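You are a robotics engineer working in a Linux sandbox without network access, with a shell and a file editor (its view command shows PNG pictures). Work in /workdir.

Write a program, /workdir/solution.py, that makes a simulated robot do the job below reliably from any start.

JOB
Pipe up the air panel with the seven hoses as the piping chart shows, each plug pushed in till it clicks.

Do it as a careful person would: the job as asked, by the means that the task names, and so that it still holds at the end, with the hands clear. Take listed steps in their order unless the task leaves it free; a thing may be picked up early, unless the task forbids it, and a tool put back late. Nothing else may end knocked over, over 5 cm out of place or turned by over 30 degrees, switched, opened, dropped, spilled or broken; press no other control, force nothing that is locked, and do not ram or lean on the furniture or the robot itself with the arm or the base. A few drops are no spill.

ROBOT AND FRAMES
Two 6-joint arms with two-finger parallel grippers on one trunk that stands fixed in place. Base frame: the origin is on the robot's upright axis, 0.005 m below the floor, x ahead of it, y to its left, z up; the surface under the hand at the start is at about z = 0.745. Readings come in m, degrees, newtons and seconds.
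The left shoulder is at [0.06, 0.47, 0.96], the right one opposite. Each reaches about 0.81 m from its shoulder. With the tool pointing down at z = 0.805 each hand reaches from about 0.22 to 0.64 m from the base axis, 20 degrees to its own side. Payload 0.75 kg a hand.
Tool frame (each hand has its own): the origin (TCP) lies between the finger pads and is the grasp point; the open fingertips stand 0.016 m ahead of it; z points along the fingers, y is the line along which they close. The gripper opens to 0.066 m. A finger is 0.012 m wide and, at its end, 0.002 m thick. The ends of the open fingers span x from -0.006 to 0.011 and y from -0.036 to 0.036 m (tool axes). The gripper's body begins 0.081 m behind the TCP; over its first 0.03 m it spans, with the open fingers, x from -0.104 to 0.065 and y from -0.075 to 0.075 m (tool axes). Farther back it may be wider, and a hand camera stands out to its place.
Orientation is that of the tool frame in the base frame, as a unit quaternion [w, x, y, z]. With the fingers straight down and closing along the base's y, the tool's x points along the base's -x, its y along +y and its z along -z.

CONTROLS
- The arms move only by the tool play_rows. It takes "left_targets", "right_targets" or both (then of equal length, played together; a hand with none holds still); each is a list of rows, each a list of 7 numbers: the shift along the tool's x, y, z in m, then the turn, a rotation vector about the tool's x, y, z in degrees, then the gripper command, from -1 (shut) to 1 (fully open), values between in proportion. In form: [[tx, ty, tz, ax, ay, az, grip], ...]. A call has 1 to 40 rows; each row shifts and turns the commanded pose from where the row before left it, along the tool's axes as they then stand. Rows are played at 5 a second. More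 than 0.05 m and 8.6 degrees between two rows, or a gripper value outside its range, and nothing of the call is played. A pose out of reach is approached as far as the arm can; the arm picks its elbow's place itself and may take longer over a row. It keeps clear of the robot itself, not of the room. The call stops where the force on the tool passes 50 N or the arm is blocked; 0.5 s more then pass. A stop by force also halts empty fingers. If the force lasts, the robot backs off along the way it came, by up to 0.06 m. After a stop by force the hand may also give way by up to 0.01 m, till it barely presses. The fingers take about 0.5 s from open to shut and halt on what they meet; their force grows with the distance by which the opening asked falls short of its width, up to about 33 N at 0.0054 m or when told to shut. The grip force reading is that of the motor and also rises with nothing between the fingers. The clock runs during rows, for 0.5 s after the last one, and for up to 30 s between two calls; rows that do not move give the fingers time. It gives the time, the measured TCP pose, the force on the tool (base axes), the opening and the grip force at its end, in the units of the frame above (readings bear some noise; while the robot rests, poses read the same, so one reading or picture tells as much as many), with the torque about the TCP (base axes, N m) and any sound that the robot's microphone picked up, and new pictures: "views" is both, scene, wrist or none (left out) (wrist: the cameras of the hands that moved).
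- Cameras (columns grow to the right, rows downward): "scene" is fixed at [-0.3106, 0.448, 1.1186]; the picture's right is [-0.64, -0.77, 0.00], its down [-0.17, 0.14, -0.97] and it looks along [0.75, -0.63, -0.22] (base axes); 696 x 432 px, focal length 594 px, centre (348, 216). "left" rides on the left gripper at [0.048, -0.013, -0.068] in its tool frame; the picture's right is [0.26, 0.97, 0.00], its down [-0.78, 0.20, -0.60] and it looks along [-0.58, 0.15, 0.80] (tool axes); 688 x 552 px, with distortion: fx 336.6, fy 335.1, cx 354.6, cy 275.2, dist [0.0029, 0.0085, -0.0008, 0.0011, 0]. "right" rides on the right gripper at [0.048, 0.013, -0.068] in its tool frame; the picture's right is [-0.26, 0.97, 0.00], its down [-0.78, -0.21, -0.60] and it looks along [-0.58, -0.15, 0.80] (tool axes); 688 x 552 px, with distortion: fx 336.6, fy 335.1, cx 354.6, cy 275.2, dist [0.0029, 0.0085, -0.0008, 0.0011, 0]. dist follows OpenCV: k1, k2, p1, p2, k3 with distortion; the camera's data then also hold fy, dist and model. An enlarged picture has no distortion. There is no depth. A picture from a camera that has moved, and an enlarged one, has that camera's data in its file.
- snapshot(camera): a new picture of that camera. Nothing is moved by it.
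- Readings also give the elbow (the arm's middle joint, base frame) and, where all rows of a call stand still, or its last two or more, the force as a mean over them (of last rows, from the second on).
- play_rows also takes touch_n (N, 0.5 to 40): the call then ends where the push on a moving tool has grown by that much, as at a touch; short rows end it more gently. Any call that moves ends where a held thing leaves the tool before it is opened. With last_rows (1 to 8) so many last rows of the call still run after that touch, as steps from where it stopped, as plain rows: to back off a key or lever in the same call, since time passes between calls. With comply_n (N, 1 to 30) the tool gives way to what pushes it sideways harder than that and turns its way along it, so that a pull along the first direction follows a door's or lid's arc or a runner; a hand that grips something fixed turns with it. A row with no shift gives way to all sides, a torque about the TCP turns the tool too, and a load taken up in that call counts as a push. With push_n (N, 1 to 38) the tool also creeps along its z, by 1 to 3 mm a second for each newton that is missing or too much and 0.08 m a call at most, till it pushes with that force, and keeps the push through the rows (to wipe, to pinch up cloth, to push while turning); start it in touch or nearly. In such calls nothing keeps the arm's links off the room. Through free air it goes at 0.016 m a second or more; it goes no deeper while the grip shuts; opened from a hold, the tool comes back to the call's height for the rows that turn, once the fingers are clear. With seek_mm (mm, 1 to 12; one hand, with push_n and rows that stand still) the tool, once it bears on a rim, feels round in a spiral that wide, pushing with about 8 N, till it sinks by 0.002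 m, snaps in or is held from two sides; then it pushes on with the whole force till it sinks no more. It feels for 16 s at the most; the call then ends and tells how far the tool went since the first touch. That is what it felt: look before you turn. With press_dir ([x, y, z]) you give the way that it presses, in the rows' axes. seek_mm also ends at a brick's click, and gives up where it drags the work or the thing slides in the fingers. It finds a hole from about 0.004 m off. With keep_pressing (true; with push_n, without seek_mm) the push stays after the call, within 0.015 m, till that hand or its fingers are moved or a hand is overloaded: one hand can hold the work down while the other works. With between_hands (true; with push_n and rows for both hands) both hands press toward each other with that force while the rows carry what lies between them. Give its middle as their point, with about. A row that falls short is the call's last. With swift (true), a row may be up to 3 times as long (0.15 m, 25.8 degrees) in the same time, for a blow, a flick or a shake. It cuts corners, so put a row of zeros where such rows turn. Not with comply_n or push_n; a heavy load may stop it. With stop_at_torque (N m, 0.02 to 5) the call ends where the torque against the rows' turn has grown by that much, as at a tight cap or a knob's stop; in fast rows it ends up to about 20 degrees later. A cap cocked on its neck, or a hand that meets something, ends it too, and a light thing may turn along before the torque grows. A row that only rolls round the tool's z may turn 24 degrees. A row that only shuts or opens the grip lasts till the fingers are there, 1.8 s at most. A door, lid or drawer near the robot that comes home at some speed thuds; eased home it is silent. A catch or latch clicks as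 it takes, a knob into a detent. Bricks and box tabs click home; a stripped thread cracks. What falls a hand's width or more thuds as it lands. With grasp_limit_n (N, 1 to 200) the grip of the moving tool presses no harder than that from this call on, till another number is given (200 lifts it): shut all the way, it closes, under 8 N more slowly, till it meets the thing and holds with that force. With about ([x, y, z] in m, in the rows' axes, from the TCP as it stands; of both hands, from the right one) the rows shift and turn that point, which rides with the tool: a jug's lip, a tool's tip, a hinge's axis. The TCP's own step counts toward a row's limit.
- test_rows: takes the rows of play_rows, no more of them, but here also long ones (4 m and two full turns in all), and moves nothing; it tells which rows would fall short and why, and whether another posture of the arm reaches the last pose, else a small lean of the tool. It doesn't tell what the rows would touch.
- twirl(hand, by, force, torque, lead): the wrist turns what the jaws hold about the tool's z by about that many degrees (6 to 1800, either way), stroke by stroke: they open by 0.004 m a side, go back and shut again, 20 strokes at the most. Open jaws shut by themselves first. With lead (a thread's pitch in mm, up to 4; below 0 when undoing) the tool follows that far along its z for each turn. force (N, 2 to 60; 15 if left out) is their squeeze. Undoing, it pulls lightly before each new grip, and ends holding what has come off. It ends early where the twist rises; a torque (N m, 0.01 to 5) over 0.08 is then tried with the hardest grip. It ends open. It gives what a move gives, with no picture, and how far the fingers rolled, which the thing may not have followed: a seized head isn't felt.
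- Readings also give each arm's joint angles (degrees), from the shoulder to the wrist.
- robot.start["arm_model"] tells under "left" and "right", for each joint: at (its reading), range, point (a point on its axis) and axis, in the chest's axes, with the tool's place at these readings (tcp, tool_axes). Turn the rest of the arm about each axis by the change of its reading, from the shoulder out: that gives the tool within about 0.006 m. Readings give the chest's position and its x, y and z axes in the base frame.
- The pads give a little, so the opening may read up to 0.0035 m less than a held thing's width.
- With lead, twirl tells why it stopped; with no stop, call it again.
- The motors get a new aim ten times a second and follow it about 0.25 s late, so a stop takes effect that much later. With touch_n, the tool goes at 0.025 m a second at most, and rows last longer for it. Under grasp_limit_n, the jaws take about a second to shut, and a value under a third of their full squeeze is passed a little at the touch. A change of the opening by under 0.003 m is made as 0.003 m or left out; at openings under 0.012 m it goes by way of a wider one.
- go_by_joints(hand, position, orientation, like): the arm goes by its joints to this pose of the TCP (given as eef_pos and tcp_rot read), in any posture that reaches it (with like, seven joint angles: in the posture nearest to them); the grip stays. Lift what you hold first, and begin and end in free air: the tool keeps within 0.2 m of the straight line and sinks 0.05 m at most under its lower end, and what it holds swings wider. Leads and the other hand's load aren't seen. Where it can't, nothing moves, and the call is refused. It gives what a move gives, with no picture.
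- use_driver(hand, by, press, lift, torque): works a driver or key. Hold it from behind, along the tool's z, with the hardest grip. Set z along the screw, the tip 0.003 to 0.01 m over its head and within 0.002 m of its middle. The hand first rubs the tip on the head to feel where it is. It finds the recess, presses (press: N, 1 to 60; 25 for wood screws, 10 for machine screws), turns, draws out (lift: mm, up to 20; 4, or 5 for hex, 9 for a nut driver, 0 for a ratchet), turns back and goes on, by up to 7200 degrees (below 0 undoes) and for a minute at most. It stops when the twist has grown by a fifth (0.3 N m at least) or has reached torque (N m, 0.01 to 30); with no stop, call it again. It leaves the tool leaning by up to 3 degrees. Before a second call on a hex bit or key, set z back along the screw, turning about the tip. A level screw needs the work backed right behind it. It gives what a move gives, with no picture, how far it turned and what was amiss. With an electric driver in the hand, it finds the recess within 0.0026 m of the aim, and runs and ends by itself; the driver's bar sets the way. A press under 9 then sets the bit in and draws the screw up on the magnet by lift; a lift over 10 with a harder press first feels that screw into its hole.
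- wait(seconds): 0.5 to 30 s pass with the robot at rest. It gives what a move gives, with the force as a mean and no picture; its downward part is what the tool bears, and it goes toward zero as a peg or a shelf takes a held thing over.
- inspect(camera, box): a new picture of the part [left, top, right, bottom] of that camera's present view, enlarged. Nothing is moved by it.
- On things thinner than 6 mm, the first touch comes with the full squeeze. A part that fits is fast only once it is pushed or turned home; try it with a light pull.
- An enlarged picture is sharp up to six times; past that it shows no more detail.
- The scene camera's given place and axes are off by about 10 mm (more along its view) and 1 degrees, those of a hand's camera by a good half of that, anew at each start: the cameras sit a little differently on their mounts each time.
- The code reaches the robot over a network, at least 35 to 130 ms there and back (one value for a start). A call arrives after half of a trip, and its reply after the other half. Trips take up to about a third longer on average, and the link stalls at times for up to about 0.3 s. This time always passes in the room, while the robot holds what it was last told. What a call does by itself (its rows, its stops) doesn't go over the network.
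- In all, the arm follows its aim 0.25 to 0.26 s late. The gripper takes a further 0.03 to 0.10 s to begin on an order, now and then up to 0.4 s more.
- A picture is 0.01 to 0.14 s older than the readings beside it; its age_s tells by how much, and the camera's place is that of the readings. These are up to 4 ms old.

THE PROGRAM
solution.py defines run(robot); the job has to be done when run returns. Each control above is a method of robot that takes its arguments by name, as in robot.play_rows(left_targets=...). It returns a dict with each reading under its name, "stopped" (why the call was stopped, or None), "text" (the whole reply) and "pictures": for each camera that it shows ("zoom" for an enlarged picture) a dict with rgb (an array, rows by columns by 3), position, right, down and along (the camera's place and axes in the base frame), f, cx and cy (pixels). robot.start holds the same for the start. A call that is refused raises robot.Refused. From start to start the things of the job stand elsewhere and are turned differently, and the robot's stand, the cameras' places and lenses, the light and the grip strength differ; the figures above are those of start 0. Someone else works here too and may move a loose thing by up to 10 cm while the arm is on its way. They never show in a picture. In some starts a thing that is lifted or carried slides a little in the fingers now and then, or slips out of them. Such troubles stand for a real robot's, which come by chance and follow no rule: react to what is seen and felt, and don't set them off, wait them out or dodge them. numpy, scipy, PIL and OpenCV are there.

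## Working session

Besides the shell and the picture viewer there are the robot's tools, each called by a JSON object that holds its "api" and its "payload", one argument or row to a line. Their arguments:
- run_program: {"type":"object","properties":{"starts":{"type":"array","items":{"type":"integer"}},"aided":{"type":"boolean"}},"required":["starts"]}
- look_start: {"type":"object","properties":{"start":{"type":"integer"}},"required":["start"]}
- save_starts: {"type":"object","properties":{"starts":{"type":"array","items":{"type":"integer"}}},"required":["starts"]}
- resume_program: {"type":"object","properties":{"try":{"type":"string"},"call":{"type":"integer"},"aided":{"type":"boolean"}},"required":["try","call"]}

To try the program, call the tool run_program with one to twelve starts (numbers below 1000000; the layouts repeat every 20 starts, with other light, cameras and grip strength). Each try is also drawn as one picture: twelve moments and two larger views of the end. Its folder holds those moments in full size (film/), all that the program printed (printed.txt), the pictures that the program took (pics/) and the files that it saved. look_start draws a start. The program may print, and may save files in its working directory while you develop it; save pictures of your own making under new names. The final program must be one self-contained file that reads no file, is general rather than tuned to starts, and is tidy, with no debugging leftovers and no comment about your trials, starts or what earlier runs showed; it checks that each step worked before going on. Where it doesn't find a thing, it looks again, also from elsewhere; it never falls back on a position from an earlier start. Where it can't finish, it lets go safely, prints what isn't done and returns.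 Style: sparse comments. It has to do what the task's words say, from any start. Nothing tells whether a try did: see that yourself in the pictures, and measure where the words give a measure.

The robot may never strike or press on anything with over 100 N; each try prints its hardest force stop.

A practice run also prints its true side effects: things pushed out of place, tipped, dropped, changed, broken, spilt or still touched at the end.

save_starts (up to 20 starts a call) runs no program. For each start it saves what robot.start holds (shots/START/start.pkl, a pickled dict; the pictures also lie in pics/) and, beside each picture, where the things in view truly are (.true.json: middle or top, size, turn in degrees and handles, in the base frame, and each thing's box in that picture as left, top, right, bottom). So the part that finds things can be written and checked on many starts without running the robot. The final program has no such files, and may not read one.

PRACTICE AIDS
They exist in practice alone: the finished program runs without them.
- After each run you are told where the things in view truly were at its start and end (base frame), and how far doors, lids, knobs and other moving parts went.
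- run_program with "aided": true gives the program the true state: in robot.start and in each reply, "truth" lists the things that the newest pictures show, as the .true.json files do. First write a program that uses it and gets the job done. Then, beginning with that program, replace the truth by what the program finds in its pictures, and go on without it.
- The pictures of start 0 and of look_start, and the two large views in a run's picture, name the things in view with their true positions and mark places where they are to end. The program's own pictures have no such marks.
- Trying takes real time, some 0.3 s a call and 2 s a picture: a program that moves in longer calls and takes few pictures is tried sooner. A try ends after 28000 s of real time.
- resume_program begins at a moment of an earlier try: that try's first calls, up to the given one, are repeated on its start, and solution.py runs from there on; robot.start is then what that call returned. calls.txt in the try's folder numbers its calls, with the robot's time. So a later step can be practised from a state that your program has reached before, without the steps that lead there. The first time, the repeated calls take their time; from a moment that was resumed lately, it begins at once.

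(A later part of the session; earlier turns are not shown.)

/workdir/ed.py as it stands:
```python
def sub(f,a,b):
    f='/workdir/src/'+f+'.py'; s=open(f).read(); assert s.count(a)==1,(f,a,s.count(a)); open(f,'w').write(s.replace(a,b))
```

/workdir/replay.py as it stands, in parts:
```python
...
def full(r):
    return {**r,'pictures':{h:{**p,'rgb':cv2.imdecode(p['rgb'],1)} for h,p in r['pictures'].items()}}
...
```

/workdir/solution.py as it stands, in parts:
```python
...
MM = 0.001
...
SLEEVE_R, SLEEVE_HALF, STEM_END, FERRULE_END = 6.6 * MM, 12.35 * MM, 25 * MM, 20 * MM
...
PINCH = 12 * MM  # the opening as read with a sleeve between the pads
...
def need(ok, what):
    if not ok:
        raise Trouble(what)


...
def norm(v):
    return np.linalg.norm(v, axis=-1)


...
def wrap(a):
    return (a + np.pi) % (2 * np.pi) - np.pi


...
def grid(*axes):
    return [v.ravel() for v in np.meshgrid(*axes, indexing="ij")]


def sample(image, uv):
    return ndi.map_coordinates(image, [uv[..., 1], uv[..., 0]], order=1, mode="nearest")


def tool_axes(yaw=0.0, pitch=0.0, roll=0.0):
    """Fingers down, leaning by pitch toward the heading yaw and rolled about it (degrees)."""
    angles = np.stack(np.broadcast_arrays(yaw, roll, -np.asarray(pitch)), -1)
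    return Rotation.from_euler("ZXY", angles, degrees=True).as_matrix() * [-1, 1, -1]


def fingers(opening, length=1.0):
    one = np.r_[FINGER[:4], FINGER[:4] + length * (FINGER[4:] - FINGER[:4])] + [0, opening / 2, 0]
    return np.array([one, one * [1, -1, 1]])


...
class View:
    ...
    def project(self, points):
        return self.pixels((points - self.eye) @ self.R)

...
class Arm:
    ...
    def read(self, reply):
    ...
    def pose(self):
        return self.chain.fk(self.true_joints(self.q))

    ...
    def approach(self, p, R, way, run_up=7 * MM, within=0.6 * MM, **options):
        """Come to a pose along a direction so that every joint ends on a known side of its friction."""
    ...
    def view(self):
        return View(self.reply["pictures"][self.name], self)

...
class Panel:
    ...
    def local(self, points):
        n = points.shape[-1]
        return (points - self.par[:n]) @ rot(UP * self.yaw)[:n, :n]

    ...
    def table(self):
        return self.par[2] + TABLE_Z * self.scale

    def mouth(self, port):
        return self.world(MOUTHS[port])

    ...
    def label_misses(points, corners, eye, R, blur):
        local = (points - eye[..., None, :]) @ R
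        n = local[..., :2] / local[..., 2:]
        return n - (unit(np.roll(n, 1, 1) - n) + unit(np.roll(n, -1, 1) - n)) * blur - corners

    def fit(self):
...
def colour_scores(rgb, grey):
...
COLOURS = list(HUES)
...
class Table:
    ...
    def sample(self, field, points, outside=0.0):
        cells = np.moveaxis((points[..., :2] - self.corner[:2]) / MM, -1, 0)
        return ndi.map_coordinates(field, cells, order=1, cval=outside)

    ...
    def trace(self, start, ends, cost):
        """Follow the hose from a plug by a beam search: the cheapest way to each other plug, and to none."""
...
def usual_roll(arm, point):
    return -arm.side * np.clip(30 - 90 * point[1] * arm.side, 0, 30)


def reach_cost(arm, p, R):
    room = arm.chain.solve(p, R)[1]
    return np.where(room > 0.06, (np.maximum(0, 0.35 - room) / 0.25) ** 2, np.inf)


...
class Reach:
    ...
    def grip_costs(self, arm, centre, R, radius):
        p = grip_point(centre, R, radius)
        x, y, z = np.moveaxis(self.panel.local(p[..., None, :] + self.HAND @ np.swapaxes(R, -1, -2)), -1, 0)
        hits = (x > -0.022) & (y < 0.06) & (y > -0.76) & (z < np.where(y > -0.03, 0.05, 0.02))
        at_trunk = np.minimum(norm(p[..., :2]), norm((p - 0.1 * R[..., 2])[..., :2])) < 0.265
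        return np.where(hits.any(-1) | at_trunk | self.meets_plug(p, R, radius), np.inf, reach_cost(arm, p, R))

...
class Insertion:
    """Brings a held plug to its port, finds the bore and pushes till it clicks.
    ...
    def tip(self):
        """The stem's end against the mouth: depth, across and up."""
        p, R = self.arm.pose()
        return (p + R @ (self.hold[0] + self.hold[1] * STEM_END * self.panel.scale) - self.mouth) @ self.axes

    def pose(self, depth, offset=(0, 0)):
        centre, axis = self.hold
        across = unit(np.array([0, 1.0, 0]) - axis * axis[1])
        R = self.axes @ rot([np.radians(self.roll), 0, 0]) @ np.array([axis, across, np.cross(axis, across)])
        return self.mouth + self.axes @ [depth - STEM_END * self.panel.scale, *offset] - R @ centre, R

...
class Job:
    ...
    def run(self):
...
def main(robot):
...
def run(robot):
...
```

```bash
cd /workdir && python - <<'E'
from ed import sub
sub('i_ins', """            if depths[-1] < 2.3 * MM or norm(self.tip()[1:]) > 3.4 * MM:
                break
            if depths[-1] > min(5.3 * MM, depths[1] + 1.1 * MM):
                return True
""", """            if depths[-1] < 2.3 * MM or norm(self.tip()[1:]) > 3.4 * MM:
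                break
            if depths[-1] > min(5.3 * MM, depths[1] + 1.1 * MM):
                return True
            if len(depths) > 2 and depths[-1] - depths[-2] < 0.4 * MM:
                break
""")
sub('c_panel', """    return (dark > 0) & (np.bincount(dark.ravel())[dark] > 0.02 * dark.size)
""", """    return (dark > 0) & (np.bincount(dark[200:].ravel(), minlength=dark.max() + 1)[dark] > 0.02 * dark.size)
""")
sub('c_panel', '"""The large patches that stay dark from picture to picture."""', '"""The large patches low in the picture that stay dark from view to view."""')
sub('e_cal', "LOOKOUTS[-1], PINCH", "LOOKOUTS[0], PINCH")
E
cat > final.sh <<'E'
cd /workdir; cat src/[a-j]_*.py | grep -v '# dbg$' | sed 's/^def main(robot)/def run(robot)/' > solution.py
E
sh final.sh; awk 'length>120{print FILENAME": "FNR": "$0}' src/[a-j]_*.py | grep -v '# dbg$'; grep -nE 'note\(|draw\(|snap\(|show\(|GUESS|traceback|\.tag|dbg|ROBOT|STEPS|imwrite|open\(' solution.py; python -m pyflakes solution.py 2>&1 | head; wc solution.py
```

```text
src/c_panel.py: 108:     return (shape[:, :2].reshape(-1, 3), local[:, :2] / local[:, 2:]) if np.percentile(np.abs(fit.fun), 85) < 2.5 else None
src/c_panel.py: 192:             if norm(shift) < slack and np.abs(miss - shift).max() < 0.4 * MM + 0.1 * slack + depth[i, 0, 0] / view.focal[0]:
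src/c_panel.py: 217:                 e = 336 * self.label_misses(labels[ids], corners, eye[owner], R[owner], (par[18] / focal)[:, None, None])
src/f_table.py: 105:                 scores = [cv2.morphologyEx(score, cv2.MORPH_TOPHAT, np.ones((35, 35))) for score in colour_scores(rgb, grey)]
src/f_table.py: 148:         pale = sample(np.float32(view.rgb.min(2)), view.project(self.panel.mouth(port) - out[:, None] * self.panel.inward))
src/f_table.py: 241:             prices[plug.angle] = (min(value + 5 * (end is None) for end, (value, _) in self.trace(plug, ends, cost).items())
src/g_plan.py: 32:     HAND = np.vstack([*fingers(0.024), *([x, y, -0.081] for x in (-0.03, 0.065) for y in (-0.075, 0.075)), [0.07, 0, -0.05]])
src/g_plan.py: 40:         self.chart = {arm: self.grip_costs(arm, centres, tool_axes(np.degrees(angle), 17), SLEEVE_R).clip(0, 9).reshape(self.COUNT)
src/g_plan.py: 130:         cost = cost + 4 * (table.sample(room, lines, 1.0) < 7 * MM).mean(-1) + 25 * np.maximum(0, -0.33 - local[..., 0].min(-1))
src/g_plan.py: 152:             if self.panel.local(point)[0] > -0.315 and table.sample(table.scores[COLOURS.index(hose.colour)], point[None]) > 0.3:
src/g_plan.py: 254:             options += [(base, other, ([ahead, *snares[other].values()], [])) for other in hoses if harm.get((hose, other))]
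src/h_hand.py: 124:         insertion = Insertion(self, colour, port, (np.array([-3.3, 0, 12.2]) * MM + SLEEVE_HALF * panel.scale * axis, axis))
src/h_hand.py: 134:         need(arm.approach(*insertion.pose(depth - 2 * MM, offset), panel.inward, 5 * MM, 0.9 * MM), "can't get behind the sleeve")
python3.13: No module named pyflakes
 1741 10856 88241 solution.py
```

```bash
cd /workdir && python - <<'E'
from ed import sub
sub('c_panel', """    return (shape[:, :2].reshape(-1, 3), local[:, :2] / local[:, 2:]) if np.percentile(np.abs(fit.fun), 85) < 2.5 else None
""", """    if np.percentile(np.abs(fit.fun), 85) > 2.5:
        return None
    return shape[:, :2].reshape(-1, 3), local[:, :2] / local[:, 2:]
""")
sub('c_panel', """            shift = miss.mean(0)
            if norm(shift) < slack and np.abs(miss - shift).max() < 0.4 * MM + 0.1 * slack + depth[i, 0, 0] / view.focal[0]:
""", """            shift, pixel = miss.mean(0), depth[i, 0, 0] / view.focal[0]
            if norm(shift) < slack and np.abs(miss - shift).max() < 0.4 * MM + 0.1 * slack + pixel:
""")
sub('c_panel', """                e = 336 * self.label_misses(labels[ids], corners, eye[owner], R[owner], (par[18] / focal)[:, None, None])
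""", """                blur = (par[18] / focal)[:, None, None]
                e = self.FOCAL * self.label_misses(labels[ids], corners, eye[owner], R[owner], blur)
""")
sub('c_panel', "out.append(2 * 336 * (", "out.append(2 * self.FOCAL * (")
sub('c_panel', '''fitted together with the errors of both arms."""
''', '''fitted together with the errors of both arms."""

    FOCAL = 336
''')
sub('f_table', """                scores = [cv2.morphologyEx(score, cv2.MORPH_TOPHAT, np.ones((35, 35))) for score in colour_scores(rgb, grey)]
""", """                scores = [cv2.morphologyEx(s, cv2.MORPH_TOPHAT, np.ones((35, 35))) for s in colour_scores(rgb, grey)]
""")
sub('f_table', """        pale = sample(np.float32(view.rgb.min(2)), view.project(self.panel.mouth(port) - out[:, None] * self.panel.inward))
""", """        spots = view.project(self.panel.mouth(port) - out[:, None] * self.panel.inward)
        pale = sample(np.float32(view.rgb.min(2)), spots)
""")
sub('f_table', """        for plug.angle in (plug.angle, wrap(plug.angle + np.pi)):
            prices[plug.angle] = (min(value + 5 * (end is None) for end, (value, _) in self.trace(plug, ends, cost).items())
                                  - 1.5 * np.cos(plug.angle - self.panel.yaw))
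""", """        for angle in (plug.angle, wrap(plug.angle + np.pi)):
            plug.angle = angle
            best = min(value + 5 * (end is None) for end, (value, _) in self.trace(plug, ends, cost).items())
            prices[angle] = best - 1.5 * np.cos(angle - self.panel.yaw)
""")
sub('f_table', """        self.panel, self.layers, self.ends, self.hoses, self.filled = panel, {}, [], [], {}
""", """        self.panel, self.layers, self.filled = panel, {}, {}
        self.ends, self.hoses, self.doubtful = [], [], []
        self.seen = self.scores = self.clutter = self.raised = None
""")
sub('g_plan', """    HAND = np.vstack([*fingers(0.024), *([x, y, -0.081] for x in (-0.03, 0.065) for y in (-0.075, 0.075)), [0.07, 0, -0.05]])
""", """    HAND = np.vstack([*fingers(0.024), np.transpose(grid([-0.03, 0.065], [-0.075, 0.075], [-0.081])), [0.07, 0, -0.05]])
""")
sub('g_plan', """        centres = np.c_[x, y, np.full(len(x), self.panel.table + SLEEVE_R)]
        self.chart = {arm: self.grip_costs(arm, centres, tool_axes(np.degrees(angle), 17), SLEEVE_R).clip(0, 9).reshape(self.COUNT)
                      for arm in arms}
""", """        centres, R = np.c_[x, y, np.full(len(x), self.panel.table + SLEEVE_R)], tool_axes(np.degrees(angle), 17)
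        self.grips = {arm: self.grip_costs(arm, centres, R, SLEEVE_R).clip(0, 9).reshape(self.COUNT) for arm in arms}
""")
sub('g_plan', "self.chart[arm]", "self.grips[arm]")
sub('g_plan', """        cost = cost + 4 * (table.sample(room, lines, 1.0) < 7 * MM).mean(-1) + 25 * np.maximum(0, -0.33 - local[..., 0].min(-1))
""", """        cost = cost + 4 * (table.sample(room, lines, 1.0) < 7 * MM).mean(-1)
        cost = cost + 25 * np.maximum(0, -0.33 - local[..., 0].min(-1))
""")
sub('g_plan', """            if self.panel.local(point)[0] > -0.315 and table.sample(table.scores[COLOURS.index(hose.colour)], point[None]) > 0.3:
""", """            shows = table.sample(table.scores[COLOURS.index(hose.colour)], point[None])[0] > 0.3
            if shows and self.panel.local(point)[0] > -0.315:
""")
sub('g_plan', """            options += [(base, other, ([ahead, *snares[other].values()], [])) for other in hoses if harm.get((hose, other))]
""", """            options += [(base, other, ([ahead, *snares[other].values()], []))
                        for other in hoses if harm.get((hose, other))]
""")
sub('h_hand', """        insertion = Insertion(self, colour, port, (np.array([-3.3, 0, 12.2]) * MM + SLEEVE_HALF * panel.scale * axis, axis))
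""", """        hold = np.array([-3.3, 0, 12.2]) * MM + SLEEVE_HALF * panel.scale * axis, axis
        insertion = Insertion(self, colour, port, hold)
""")
sub('h_hand', """        need(arm.approach(*insertion.pose(depth - 2 * MM, offset), panel.inward, 5 * MM, 0.9 * MM), "can't get behind the sleeve")
""", """        need(arm.approach(*insertion.pose(depth - 2 * MM, offset), panel.inward, 5 * MM, 0.9 * MM),
             "can't get behind the sleeve")
""")
sub('i_ins', """        for self.roll in -self.arm.side * np.arange(0.0, 43, 6):
            costs[self.roll] = (reach_cost(self.arm, *self.pose(0.014))
                                + ((self.roll - usual_roll(self.arm, self.mouth)) / 15) ** 2)
""", """        for roll in -self.arm.side * np.arange(0.0, 43, 6):
            self.roll = roll
            costs[roll] = reach_cost(self.arm, *self.pose(0.014)) + ((roll - usual) / 15) ** 2
""")
sub('i_ins', "        costs = {}\n", "        costs, usual = {}, usual_roll(self.arm, self.mouth)\n")
sub('j_job', """class Job:
""", '''class Job:
    """Looks and acts in turn till every port has clicked and is seen to hold its plug."""

''')
sub('j_job', """    except Trouble as trouble:
        print(f"Giving up""", """    except Exception as trouble:
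        print(f"Giving up""")
E
sh final.sh; awk 'length>120' solution.py; python - <<'E'
import ast,re,builtins
src=open('/workdir/solution.py').read(); t=ast.parse(src)
for n in ast.walk(t):
    if isinstance(n,(ast.FunctionDef,ast.ClassDef)) and len(re.findall(r'\b'+n.name+r'\b',src))<2: print('unused def',n.name)
    if isinstance(n,ast.FunctionDef):
        st={x.id for x in ast.walk(n) if isinstance(x,ast.Name) and isinstance(x.ctx,ast.Store)}|{a.arg for a in n.args.args}
        ld={x.id for x in ast.walk(n) if isinstance(x,ast.Name) and not isinstance(x.ctx,ast.Store)}
        if st-ld-{'_','self'}: print(n.name,st-ld-{'_','self'})
st={x.attr for x in ast.walk(t) if isinstance(x,ast.Attribute) and isinstance(x.ctx,ast.Store)}
ld={x.attr for x in ast.walk(t) if isinstance(x,ast.Attribute) and isinstance(x.ctx,ast.Load)}
print('attrs',st-ld)
print([w for w in set(re.findall(r'\b[A-Z][A-Z_]{2,}\b',src)) if len(re.findall(r'\b'+w+r'\b',src))<2])
names={x.id for x in ast.walk(t) if isinstance(x,ast.Name) and isinstance(x.ctx,ast.Load)}
defd={x.id for x in ast.walk(t) if isinstance(x,ast.Name) and isinstance(x.ctx,ast.Store)}|{x.arg for x in ast.walk(t) if isinstance(x,ast.arg)}|{x.name for x in ast.walk(t) if isinstance(x,(ast.FunctionDef,ast.ClassDef))}|set(dir(builtins))
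print(names-defd)
E
grep -n '#' solution.py; python -c "import solution"; cp -r src src_v5; md5sum solution.py
```

```text
attrs set()
['RETR_EXTERNAL', 'REGULATOR', 'INTER_NEAREST', 'DOWN', 'ZXY', 'CHAIN_APPROX_NONE', 'MORPH_TOPHAT', 'INTER_LINEAR']
{'Rotation', 'cv2', 'namedtuple', 'itertools', 'ndi', 'np', 'least_squares'}
21:# Proportions of the panel and the plugs; their size and place are measured.
22:# Panel axes: x into the ports, y along the row of labels, z up from the manifold's top.
33:PINCH = 12 * MM  # the opening as read with a sleeve between the pads
34:# One finger in tool axes, from its inner face outward: its end, and a section farther back.
219:    # Joint offsets, give under weight, shift and turn of the camera, blur of label edges.
641:# Hue and its leeway (degrees), and the chroma that counts in full.
1639:            # The touch on the ring tells how far along the line of sight the mouth lies.
40fc5e5975c9f64e338c4bb626cdbe5b  solution.py
```

{"api": "run_program", "payload": {
  "starts": [104,205,306,407,508,609,710,811,912]
}}

```text
start 104: the program ran to its end; ended at 1236 s after 654 calls; force stops 0; side effects: none; picture: runs/029_start104/film.png
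truly, at the start (base frame, m): blue hose middle [0.412, 0.066, 0.733]; blue plug middle [0.532, 0.1, 0.737], turned -85.0 degrees; blue plug middle [0.523, 0.029, 0.737], turned -95.0 degrees; blue hose middle [0.407, 0.184, 0.734]; blue plug middle [0.501, 0.257, 0.737], turned -64.0 degrees; blue plug middle [0.521, 0.214, 0.737], turned -66.0 degrees; yellow hose middle [0.45, 0.432, 0.733]; yellow plug middle [0.552, 0.448, 0.737], turned -108.0 degrees; yellow plug middle [0.508, 0.342, 0.737], turned -132.0 degrees; yellow hose middle [0.32, -0.155, 0.734]; yellow plug middle [0.395, -0.104, 0.737], turned -72.0 degrees; yellow plug middle [0.415, -0.142, 0.737], turned -68.0 degrees; yellow hose middle [0.388, 0.155, 0.736]; yellow plug middle [0.481, 0.168, 0.737], turned -93.0 degrees; yellow plug middle [0.474, 0.126, 0.737], turned -91.0 degrees; red hose middle [0.4, -0.212, 0.733]
truly, at the end (base frame, m): blue hose middle [0.467, 0.123, 0.742]; blue plug middle [0.568, 0.243, 0.76], turned -91.0 degrees; blue plug middle [0.561, 0.006, 0.76], turned -93.0 degrees; blue hose middle [0.489, 0.296, 0.75]; blue plug middle [0.573, 0.375, 0.76], turned -91.0 degrees; blue plug middle [0.57, 0.318, 0.76], turned -91.0 degrees; yellow hose middle [0.48, 0.235, 0.752]; yellow plug middle [0.57, 0.281, 0.761], turned -92.0 degrees; yellow plug middle [0.567, 0.194, 0.761], turned -92.0 degrees; yellow hose middle [0.474, 0.022, 0.748]; yellow plug middle [0.562, 0.066, 0.761], turned -92.0 degrees; yellow plug middle [0.56, -0.032, 0.761], turned -92.0 degrees; yellow hose middle [0.485, 0.108, 0.763]; yellow plug middle [0.566, 0.156, 0.761], turned -92.0 degrees; yellow plug middle [0.563, 0.104, 0.76], turned -92.0 degrees; red hose middle [0.459,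 -0.123, 0.748]
Trying again: stopped on the way
Trying again: the fingers don't hold the right thing
Trying again: the plug isn't where it was
Clicked home: the blue hose from REGULATOR OUT to MANIFOLD IN
Clicked home: the blue hose from MANIFOLD 2 to VALVE P
Clicked home: the yellow hose from MANIFOLD 1 to START 1 IN
Clicked home: the yellow hose from START 1 OUT to START 2 IN
Clicked home: the yellow hose from START 2 OUT to VALVE X
Clicked home: the red hose from VALVE A to CYLINDER DOWN
Clicked home: the green hose from VALVE B to CYLINDER UP

start 205: the program ran to its end; ended at 827 s after 459 calls; force stops 0; side effects: none; picture: runs/029_start205/film.png
truly, at the start (base frame, m): blue hose middle [0.405, 0.012, 0.737]; blue plug middle [0.525, 0.051, 0.74], turned -81.0 degrees; blue plug middle [0.509, 0.025, 0.74], turned -68.0 degrees; blue hose middle [0.392, 0.293, 0.736]; blue plug middle [0.51, 0.286, 0.74], turned -105.0 degrees; blue plug middle [0.498, 0.239, 0.74], turned -105.0 degrees; yellow hose middle [0.27, 0.24, 0.737]; yellow plug middle [0.297, 0.336, 0.74], turned -56.0 degrees; yellow plug middle [0.387, 0.234, 0.74], turned -80.0 degrees; yellow hose middle [0.448, -0.17, 0.737]; yellow plug middle [0.52, -0.136, 0.74], turned -86.0 degrees; yellow plug middle [0.549, -0.161, 0.74], turned -76.0 degrees; yellow hose middle [0.325, 0.162, 0.737]; yellow plug middle [0.41, 0.176, 0.74], turned -104.0 degrees; yellow plug middle [0.412, 0.1, 0.74], turned -117.0 degrees; red hose middle [0.392, -0.305, 0.737]
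truly, at the end (base frame, m): blue hose middle [0.437, 0.114, 0.749]; blue plug middle [0.526, 0.246, 0.764], turned -85.0 degrees; blue plug middle [0.545, 0.009, 0.764], turned -86.0 degrees; blue hose middle [0.404, 0.344, 0.75]; blue plug middle [0.516, 0.379, 0.764], turned -86.0 degrees; blue plug middle [0.52, 0.322, 0.765], turned -85.0 degrees; yellow hose middle [0.439, 0.23, 0.75]; yellow plug middle [0.522, 0.284, 0.764], turned -86.0 degrees; yellow plug middle [0.529, 0.197, 0.764], turned -86.0 degrees; yellow hose middle [0.457, 0.014, 0.752]; yellow plug middle [0.541, 0.068, 0.764], turned -85.0 degrees; yellow plug middle [0.548, -0.03, 0.764], turned -86.0 degrees; yellow hose middle [0.447, 0.127, 0.751]; yellow plug middle [0.534, 0.159, 0.764], turned -86.0 degrees; yellow plug middle [0.538, 0.106, 0.764], turned -85.0 degrees; red hose middle [0.457, -0.118, 0.751]
Clicked home: the blue hose from REGULATOR OUT to MANIFOLD IN
Clicked home: the blue hose from MANIFOLD 2 to VALVE P
Clicked home: the yellow hose from MANIFOLD 1 to START 1 IN
Clicked home: the yellow hose from START 1 OUT to START 2 IN
Clicked home: the yellow hose from START 2 OUT to VALVE X
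Clicked home: the red hose from VALVE A to CYLINDER DOWN
Clicked home: the green hose from VALVE B to CYLINDER UP

start 306: the program ran to its end; ended at 1165 s after 617 calls; force stops 0; side effects: none; picture: runs/029_start306/film.png
truly, at the start (base frame, m): blue hose middle [0.276, -0.222, 0.746]; blue plug middle [0.381, -0.193, 0.748], turned -96.0 degrees; blue plug middle [0.401, -0.238, 0.748], turned -86.0 degrees; blue hose middle [0.315, 0.044, 0.745]; blue plug middle [0.413, 0.014, 0.748], turned -73.0 degrees; blue plug middle [0.433, 0.037, 0.748], turned -108.0 degrees; yellow hose middle [0.326, 0.176, 0.745]; yellow plug middle [0.422, 0.166, 0.748], turned -122.0 degrees; yellow plug middle [0.388, 0.097, 0.748], turned -119.0 degrees; yellow hose middle [0.28, -0.375, 0.746]; yellow plug middle [0.388, -0.358, 0.748], turned -91.0 degrees; yellow plug middle [0.347, -0.43, 0.748], turned -102.0 degrees; yellow hose middle [0.312, -0.15, 0.746]; yellow plug middle [0.389, -0.087, 0.748], turned -61.0 degrees; yellow plug middle [0.399, -0.131, 0.748], turned -62.0 degrees; red hose middle [0.323, -0.413, 0.744]
truly, at the end (base frame, m): blue hose middle [0.393, -0.139, 0.759]; blue plug middle [0.496, -0.015, 0.772], turned -94.0 degrees; blue plug middle [0.477, -0.259, 0.772], turned -95.0 degrees; blue hose middle [0.391, 0.099, 0.757]; blue plug middle [0.507, 0.122, 0.773], turned -94.0 degrees; blue plug middle [0.503, 0.064, 0.772], turned -95.0 degrees; yellow hose middle [0.413, -0.03, 0.768]; yellow plug middle [0.5, 0.025, 0.773], turned -96.0 degrees; yellow plug middle [0.491, -0.065, 0.773], turned -94.0 degrees; yellow hose middle [0.39, -0.24, 0.758]; yellow plug middle [0.474, -0.298, 0.773],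 turned -95.0 degrees; yellow hose middle [0.406, -0.143, 0.771]; yellow plug middle [0.489, -0.104, 0.773], turned 85.0 degrees; red hose middle [0.369, -0.378, 0.757]; red plug middle [0.471, -0.337, 0.773], turned -94.0 degrees; red plug middle [0.464, -0.433, 0.773], turned -95.0 degrees
Clicked home: the blue hose from REGULATOR OUT to MANIFOLD IN
Clicked home: the blue hose from MANIFOLD 2 to VALVE P
Clicked home: the yellow hose from MANIFOLD 1 to START 1 IN
Clicked home: the yellow hose from START 1 OUT to START 2 IN
Clicked home: the yellow hose from START 2 OUT to VALVE X
Clicked home: the red hose from VALVE A to CYLINDER DOWN
Clicked home: the green hose from VALVE B to CYLINDER UP

start 407: the program ran to its end; ended at 877 s after 477 calls; force stops 0; side effects: none; picture: runs/029_start407/film.png
truly, at the start (base frame, m): blue hose middle [0.366, -0.113, 0.735]; blue plug middle [0.484, -0.111, 0.739], turned -101.0 degrees; blue plug middle [0.475, -0.158, 0.739], turned -101.0 degrees; blue hose middle [0.266, -0.062, 0.735]; blue plug middle [0.359, 0.005, 0.739], turned -81.0 degrees; blue plug middle [0.398, -0.079, 0.739], turned -84.0 degrees; yellow hose middle [0.425, 0.249, 0.735]; yellow plug middle [0.52, 0.27, 0.739], turned -79.0 degrees; yellow plug middle [0.509, 0.223, 0.739], turned -89.0 degrees; yellow hose middle [0.329, -0.353, 0.735]; yellow plug middle [0.406, -0.308, 0.739], turned -77.0 degrees; yellow plug middle [0.425, -0.345, 0.739], turned -80.0 degrees; yellow hose middle [0.431, 0.023, 0.735]; yellow plug middle [0.529, -0.023, 0.739], turned -127.0 degrees; yellow plug middle [0.461, -0.049, 0.739], turned -103.0 degrees; red hose middle [0.454, -0.543, 0.735]
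truly, at the end (base frame, m): blue hose middle [0.443, -0.042, 0.749]; blue plug middle [0.538, 0.08, 0.763], turned -88.0 degrees; blue plug middle [0.544, -0.161, 0.763], turned -89.0 degrees; blue hose middle [0.424, 0.2, 0.746]; blue plug middle [0.535, 0.215, 0.763], turned -89.0 degrees; blue plug middle [0.537, 0.157, 0.763], turned -88.0 degrees; yellow hose middle [0.45, 0.072, 0.749]; yellow plug middle [0.537, 0.118, 0.763], turned -88.0 degrees; yellow plug middle [0.54, 0.029, 0.762], turned -89.0 degrees; yellow hose middle [0.456, -0.153, 0.749]; yellow plug middle [0.542, -0.1, 0.763], turned -89.0 degrees; yellow plug middle [0.545, -0.2, 0.763], turned -89.0 degrees; yellow hose middle [0.451, -0.032, 0.756]; yellow plug middle [0.54, -0.009, 0.763], turned -89.0 degrees; yellow plug middle [0.542, -0.062, 0.763], turned -88.0 degrees; red hose middle [0.448, -0.287, 0.749]
Clicked home: the blue hose from REGULATOR OUT to MANIFOLD IN
Clicked home: the blue hose from MANIFOLD 2 to VALVE P
Clicked home: the yellow hose from MANIFOLD 1 to START 1 IN
Clicked home: the yellow hose from START 1 OUT to START 2 IN
Clicked home: the yellow hose from START 2 OUT to VALVE X
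Clicked home: the red hose from VALVE A to CYLINDER DOWN
Clicked home: the green hose from VALVE B to CYLINDER UP

start 508: the program ran to its end; ended at 943 s after 512 calls; force stops 0; side effects: none; picture: runs/029_start508/film.png
truly, at the start (base frame, m): blue hose middle [0.394, 0.067, 0.747]; blue plug middle [0.467, -0.019, 0.75], turned -118.0 degrees; blue plug middle [0.515, 0.069, 0.75], turned -91.0 degrees; blue hose middle [0.351, 0.11, 0.749]; blue plug middle [0.355, 0.217, 0.75], turned -25.0 degrees; blue plug middle [0.405, 0.224, 0.75], turned -17.0 degrees; yellow hose middle [0.39, 0.369, 0.747]; yellow plug middle [0.492, 0.347, 0.75], turned -106.0 degrees; yellow plug middle [0.429, 0.284, 0.75], turned -132.0 degrees; yellow hose middle [0.338, -0.199, 0.747]; yellow plug middle [0.423, -0.192, 0.75], turned -95.0 degrees; yellow plug middle [0.428, -0.243, 0.75], turned -105.0 degrees; yellow hose middle [0.428, 0.154, 0.747]; yellow plug middle [0.53, 0.164, 0.75], turned -98.0 degrees; yellow plug middle [0.497, 0.118, 0.75], turned -130.0 degrees; red hose middle [0.346, -0.359, 0.746]
truly, at the end (base frame, m): blue hose middle [0.443, 0.113, 0.757]; blue plug middle [0.536, 0.235, 0.774], turned -86.0 degrees; blue plug middle [0.548, -0.001, 0.774], turned -88.0 degrees; blue hose middle [0.475, 0.316, 0.756]; blue plug middle [0.529, 0.368, 0.774], turned -87.0 degrees; blue plug middle [0.531, 0.311, 0.774], turned -87.0 degrees; yellow hose middle [0.448, 0.226, 0.76]; yellow plug middle [0.533, 0.273, 0.774], turned -87.0 degrees; yellow plug middle [0.538, 0.186, 0.774], turned -87.0 degrees; yellow hose middle [0.461, 0.013, 0.763]; yellow plug middle [0.546, 0.059, 0.774], turned -87.0 degrees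; yellow plug middle [0.55, -0.039, 0.774], turned -89.0 degrees; yellow hose middle [0.458, 0.097, 0.764]; yellow plug middle [0.54, 0.148, 0.774], turned -87.0 degrees; yellow plug middle [0.543, 0.097, 0.774], turned -87.0 degrees; red hose middle [0.457, -0.127, 0.76]
Clicked home: the blue hose from REGULATOR OUT to MANIFOLD IN
Clicked home: the blue hose from MANIFOLD 2 to VALVE P
Clicked home: the yellow hose from MANIFOLD 1 to START 1 IN
Clicked home: the yellow hose from START 1 OUT to START 2 IN
Clicked home: the yellow hose from START 2 OUT to VALVE X
Clicked home: the red hose from VALVE A to CYLINDER DOWN
Clicked home: the green hose from VALVE B to CYLINDER UP

start 609: the program ran to its end; ended at 3382 s after 1564 calls; force stops 3, the hardest at 58 N; side effects: none; picture: runs/029_start609/film.png
truly, at the start (base frame, m): blue hose middle [0.379, 0.189, 0.739]; blue plug middle [0.505, 0.217, 0.743], turned -84.0 degrees; blue plug middle [0.483, 0.16, 0.743], turned -96.0 degrees; blue hose middle [0.279, 0.32, 0.739]; blue plug middle [0.39, 0.356, 0.743], turned -80.0 degrees; blue plug middle [0.399, 0.31, 0.743], turned -82.0 degrees; yellow hose middle [0.378, 0.353, 0.739]; yellow plug middle [0.438, 0.426, 0.743], turned -54.0 degrees; yellow plug middle [0.466, 0.387, 0.743], turned -54.0 degrees; yellow hose middle [0.435, -0.017, 0.739]; yellow plug middle [0.527, -0.06, 0.743], turned -118.0 degrees; yellow plug middle [0.471, -0.1, 0.743], turned -141.0 degrees; yellow hose middle [0.413, 0.274, 0.739]; yellow plug middle [0.502, 0.337, 0.743], turned -64.0 degrees; yellow plug middle [0.5, 0.238, 0.743], turned -88.0 degrees; red hose middle [0.311, -0.171, 0.74]
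truly, at the end (base frame, m): blue hose middle [0.433, 0.209, 0.751]; blue plug middle [0.515, 0.344, 0.767], turned -83.0 degrees; blue plug middle [0.544, 0.102, 0.767], turned -84.0 degrees; blue hose middle [0.387, 0.445, 0.752]; blue plug middle [0.497, 0.48, 0.767], turned -83.0 degrees; blue plug middle [0.505, 0.422, 0.768], turned -83.0 degrees; yellow hose middle [0.428, 0.327, 0.752]; yellow plug middle [0.51, 0.383, 0.767], turned -83.0 degrees; yellow hose middle [0.455, 0.103, 0.756]; yellow plug middle [0.537, 0.162, 0.767], turned -83.0 degrees; yellow plug middle [0.549, 0.063, 0.767], turned -83.0 degrees; yellow hose middle [0.44, 0.217, 0.754]; yellow plug middle [0.531, 0.201, 0.767], turned -83.0 degrees; red hose middle [0.214, 0.135, 0.734]; red plug middle [0.314, 0.198, 0.742], turned -61.0 degrees; red plug middle [0.295, 0.041, 0.743], turned -135.0 degrees
n't where it was
Trying again: the plug isn't where it was
Trying again: the plug isn't where it was
Trying again: the plug isn't where it was
Trying again: the plug isn't where it was
Trying again: the plug isn't where it was
Trying again: the plug isn't where it was
Trying again: the plug isn't where it was
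Trying again: the plug isn't where it was
Trying again: the hose isn't where it was
Trying again: the plug isn't where it was
Trying again: the plug isn't where it was
Trying again: the hose isn't where it was
Trying again: the plug isn't where it was
Trying again: the plug isn't where it was
Trying again: the plug isn't where it was
Trying again: the plug isn't where it was
Trying again: the plug isn't where it was
Trying again: the plug isn't where it was
Trying again: the plug isn't where it was
Trying again: the plug isn't where it was
Trying again: the plug isn't where it was
Trying again: the plug isn't where it was
Trying again: the plug isn't where it was
Trying again: stopped on the way
Trying again: stopped while lowering
Trying again: the plug isn't where it was
Trying again: the plug isn't where it was
Trying again: the plug isn't where it was
Trying again: the plug isn't where it was
Trying again: the plug isn't where it was
Trying again: stopped while lowering
Trying again: the plug isn't where it was
Trying again: the plug isn't where it was
Trying again: the plug isn't where it was
Trying again: the plug isn't where it was
Trying again: the plug isn't where it was
Trying again: the plug isn't where it was
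Trying again: the plug isn't where it was
Trying again: the plug isn't where it was
Trying again: the plug isn't where it was
Trying again: the hose isn't where it was
Trying again: the plug isn't where it was
Trying again: the hose isn't where it was
Trying again: the plug isn't where it was
Trying again: the plug isn't where it was
Trying again: the plug isn't where it was
Trying again: the plug isn't where it was
Trying again: the plug isn't where it was
Trying again: the plug isn't where it was
Trying again: the plug isn't where it was
Clicked home: the blue hose from REGULATOR OUT to MANIFOLD IN
Clicked home: the blue hose from MANIFOLD 2 to VALVE P
Clicked home: the yellow hose from MANIFOLD 1 to START 1 IN
Clicked home: the yellow hose from START 1 OUT to START 2 IN
Clicked home: the yellow hose from START 2 OUT to VALVE X
Not done: the red hose from VALVE A to CYLINDER DOWN
Not done: the green hose from VALVE B to CYLINDER UP

start 710: the program ran to its end; ended at 807 s after 447 calls; force stops 0; side effects: none; picture: runs/029_start710/film.png
truly, at the start (base frame, m): blue hose middle [0.41, -0.075, 0.75]; blue plug middle [0.522, -0.112, 0.754], turned -120.0 degrees; blue plug middle [0.499, -0.153, 0.754], turned -119.0 degrees; blue hose middle [0.393, 0.092, 0.752]; blue plug middle [0.464, 0.045, 0.754], turned -130.0 degrees; blue plug middle [0.523, 0.067, 0.754], turned -95.0 degrees; yellow hose middle [0.438, 0.17, 0.75]; yellow plug middle [0.537, 0.219, 0.754], turned -84.0 degrees; yellow plug middle [0.513, 0.105, 0.754], turned -100.0 degrees; yellow hose middle [0.412, -0.321, 0.75]; yellow plug middle [0.51, -0.326, 0.754], turned -102.0 degrees; yellow plug middle [0.487, -0.367, 0.754], turned -102.0 degrees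; yellow hose middle [0.377, -0.065, 0.752]; yellow plug middle [0.48, -0.062, 0.754], turned -87.0 degrees; yellow plug middle [0.449, -0.101, 0.754], turned -91.0 degrees; red hose middle [0.421, -0.508, 0.75]
truly, at the end (base frame, m): blue hose middle [0.463, -0.06, 0.763]; blue plug middle [0.561, 0.062, 0.778], turned -89.0 degrees; blue plug middle [0.563, -0.177, 0.778], turned -90.0 degrees; blue hose middle [0.447, 0.181, 0.763]; blue plug middle [0.559, 0.196, 0.778], turned -89.0 degrees; blue plug middle [0.56, 0.139, 0.778], turned -89.0 degrees; yellow hose middle [0.473, 0.052, 0.767]; yellow plug middle [0.56, 0.1, 0.778], turned -89.0 degrees; yellow plug middle [0.561, 0.012, 0.778], turned -90.0 degrees; yellow hose middle [0.476, -0.167, 0.764]; yellow plug middle [0.563, -0.117, 0.778], turned -89.0 degrees; yellow plug middle [0.564, -0.216, 0.778], turned -89.0 degrees; yellow hose middle [0.473, -0.043, 0.767]; yellow plug middle [0.562, -0.026, 0.778], turned -89.0 degrees; yellow plug middle [0.561, -0.079, 0.778], turned -89.0 degrees; red hose middle [0.466, -0.301, 0.762]
Clicked home: the blue hose from REGULATOR OUT to MANIFOLD IN
Clicked home: the blue hose from MANIFOLD 2 to VALVE P
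Clicked home: the yellow hose from MANIFOLD 1 to START 1 IN
Clicked home: the yellow hose from START 1 OUT to START 2 IN
Clicked home: the yellow hose from START 2 OUT to VALVE X
Clicked home: the red hose from VALVE A to CYLINDER DOWN
Clicked home: the green hose from VALVE B to CYLINDER UP

start 811: the program ran to its end; ended at 1394 s after 775 calls; force stops 0; side effects: none; picture: runs/029_start811/film.png
truly, at the start (base frame, m): blue hose middle [0.373, -0.055, 0.742]; blue plug middle [0.488, -0.066, 0.745], turned -104.0 degrees; blue plug middle [0.477, -0.112, 0.745], turned -105.0 degrees; blue hose middle [0.408, 0.16, 0.741]; blue plug middle [0.519, 0.152, 0.745], turned -120.0 degrees; blue plug middle [0.519, 0.112, 0.745], turned -97.0 degrees; yellow hose middle [0.391, 0.306, 0.741]; yellow plug middle [0.478, 0.307, 0.745], turned -131.0 degrees; yellow plug middle [0.459, 0.223, 0.745], turned -130.0 degrees; yellow hose middle [0.346, -0.163, 0.742]; yellow plug middle [0.416, -0.188, 0.745], turned -156.0 degrees; yellow plug middle [0.406, -0.251, 0.745], turned -143.0 degrees; yellow hose middle [0.415, -0.031, 0.741]; yellow plug middle [0.456, 0.048, 0.745], turned -52.0 degrees; yellow plug middle [0.52, -0.015, 0.745], turned -84.0 degrees; red hose middle [0.435, -0.337, 0.741]
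truly, at the end (base frame, m): blue hose middle [0.445, -0.023, 0.753]; blue plug middle [0.536, 0.102, 0.768], turned -86.0 degrees; blue plug middle [0.553, -0.13, 0.768], turned -86.0 degrees; blue hose middle [0.415, 0.192, 0.754]; blue plug middle [0.527, 0.232, 0.768], turned -86.0 degrees; blue plug middle [0.53, 0.176, 0.768], turned -86.0 degrees; yellow hose middle [0.45, 0.085, 0.756]; yellow plug middle [0.533, 0.139, 0.768], turned -85.0 degrees; yellow plug middle [0.54, 0.054, 0.768], turned -86.0 degrees; yellow hose middle [0.465, -0.129, 0.755]; yellow plug middle [0.547, -0.072, 0.768], turned -86.0 degrees; yellow plug middle [0.555, -0.168, 0.768], turned -86.0 degrees; yellow hose middle [0.456, -0.02, 0.756]; yellow plug middle [0.541, 0.016, 0.768], turned -86.0 degrees; yellow plug middle [0.546, -0.035, 0.768], turned -86.0 degrees; red hose middle [0.477, -0.286, 0.752]
Trying again: the plug isn't where it was
Trying again: the plug sits askew in the fingers
Trying again: the plug isn't where it was
Trying again: the plug sits askew in the fingers
Trying again: the plug isn't seen in the fingers
Trying again: the plug sits askew in the fingers
Trying again: the plug isn't seen in the fingers
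Trying again: the plug isn't seen in the fingers
Trying again: the plug sits askew in the fingers
Trying again: the plug isn't seen in the fingers
Trying again: the plug isn't where it was
Clicked home: the blue hose from REGULATOR OUT to MANIFOLD IN
Clicked home: the blue hose from MANIFOLD 2 to VALVE P
Clicked home: the yellow hose from MANIFOLD 1 to START 1 IN
Clicked home: the yellow hose from START 1 OUT to START 2 IN
Clicked home: the yellow hose from START 2 OUT to VALVE X
Clicked home: the red hose from VALVE A to CYLINDER DOWN
Clicked home: the green hose from VALVE B to CYLINDER UP

start 912: the program ran to its end; ended at 943 s after 517 calls; force stops 0; side effects: none; picture: runs/029_start912/film.png
truly, at the start (base frame, m): blue hose middle [0.41, 0.046, 0.742]; blue plug middle [0.501, 0.112, 0.745], turned -75.0 degrees; blue plug middle [0.537, 0.06, 0.745], turned -71.0 degrees; blue hose middle [0.408, 0.25, 0.742]; blue plug middle [0.485, 0.335, 0.745], turned -36.0 degrees; blue plug middle [0.52, 0.296, 0.745], turned -56.0 degrees; yellow hose middle [0.319, 0.33, 0.742]; yellow plug middle [0.374, 0.418, 0.745], turned -47.0 degrees; yellow plug middle [0.419, 0.326, 0.745], turned -73.0 degrees; yellow hose middle [0.448, -0.105, 0.742]; yellow plug middle [0.508, -0.037, 0.745], turned -75.0 degrees; yellow plug middle [0.554, -0.11, 0.745], turned -79.0 degrees; yellow hose middle [0.428, 0.157, 0.742]; yellow plug middle [0.469, 0.244, 0.745], turned -45.0 degrees; yellow plug middle [0.525, 0.185, 0.745], turned -61.0 degrees; red hose middle [0.451, -0.328, 0.742]
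truly, at the end (base frame, m): blue hose middle [0.442, 0.177, 0.754]; blue plug middle [0.531, 0.304, 0.769], turned -85.0 degrees; blue plug middle [0.55, 0.066, 0.769], turned -86.0 degrees; blue hose middle [0.408, 0.415, 0.754]; blue plug middle [0.52, 0.436, 0.769], turned -85.0 degrees; blue plug middle [0.524, 0.38, 0.769], turned -85.0 degrees; yellow hose middle [0.444, 0.291, 0.755]; yellow plug middle [0.528, 0.342, 0.77], turned -85.0 degrees; yellow plug middle [0.535, 0.254, 0.769], turned -86.0 degrees; yellow hose middle [0.462, 0.067, 0.76]; yellow plug middle [0.546, 0.126, 0.769], turned -85.0 degrees; yellow plug middle [0.554, 0.028, 0.77], turned -85.0 degrees; yellow hose middle [0.451, 0.18, 0.757]; yellow plug middle [0.538, 0.216, 0.769], turned -85.0 degrees; yellow plug middle [0.543, 0.164, 0.769], turned -85.0 degrees; red hose middle [0.462, -0.057, 0.759]
Clicked home: the blue hose from REGULATOR OUT to MANIFOLD IN
Clicked home: the blue hose from MANIFOLD 2 to VALVE P
Clicked home: the yellow hose from MANIFOLD 1 to START 1 IN
Clicked home: the yellow hose from START 1 OUT to START 2 IN
Clicked home: the yellow hose from START 2 OUT to VALVE X
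Clicked home: the red hose from VALVE A to CYLINDER DOWN
Clicked home: the green hose from VALVE B to CYLINDER UP
```

```bash
cd /workdir && ls && ls runs | tail -5 && ls runs/029 && wc -l src/*.py && md5sum solution.py
```

```text
__pycache__
an1.py
an10.py
an11.py
an12.py
an13.py
an14.py
an15.py
an2.py
an3.py
an4.py
an5.py
an6.py
an7.py
an8.py
an9.py
blue.png
bores.py
build.sh
bx.sh
calls.py
cmp.py
devlib.py
dumph.py
ed.py
ends.py
final.sh
heard.py
held
kin.py
maps.py
maps2.py
mkres.py
mkstate.py
mont.py
off.py
old
pics
pics.py
replay.py
res.pkl
res2.pkl
res3.pkl
res4.pkl
runs
shots
sm.sh
solution.py
src
src_v1
src_v2
src_v3
src_v4
src_v5
st.sh
start0
states
stats.py
steps.sh
t_app.py
t_cal.py
t_h2.py
t_held.py
t_loc.py
t_maps.py
t_res.py
t_seat.py
t_seat2.py
t_seat3.py
t_seat4.py
t_seat5.py
t_tips.py
t_why.py
tmp
vis0.py
yellow.png
029_start508
029_start609
029_start710
029_start811
029_start912ls: cannot access 'runs/029': No such file or directory
```

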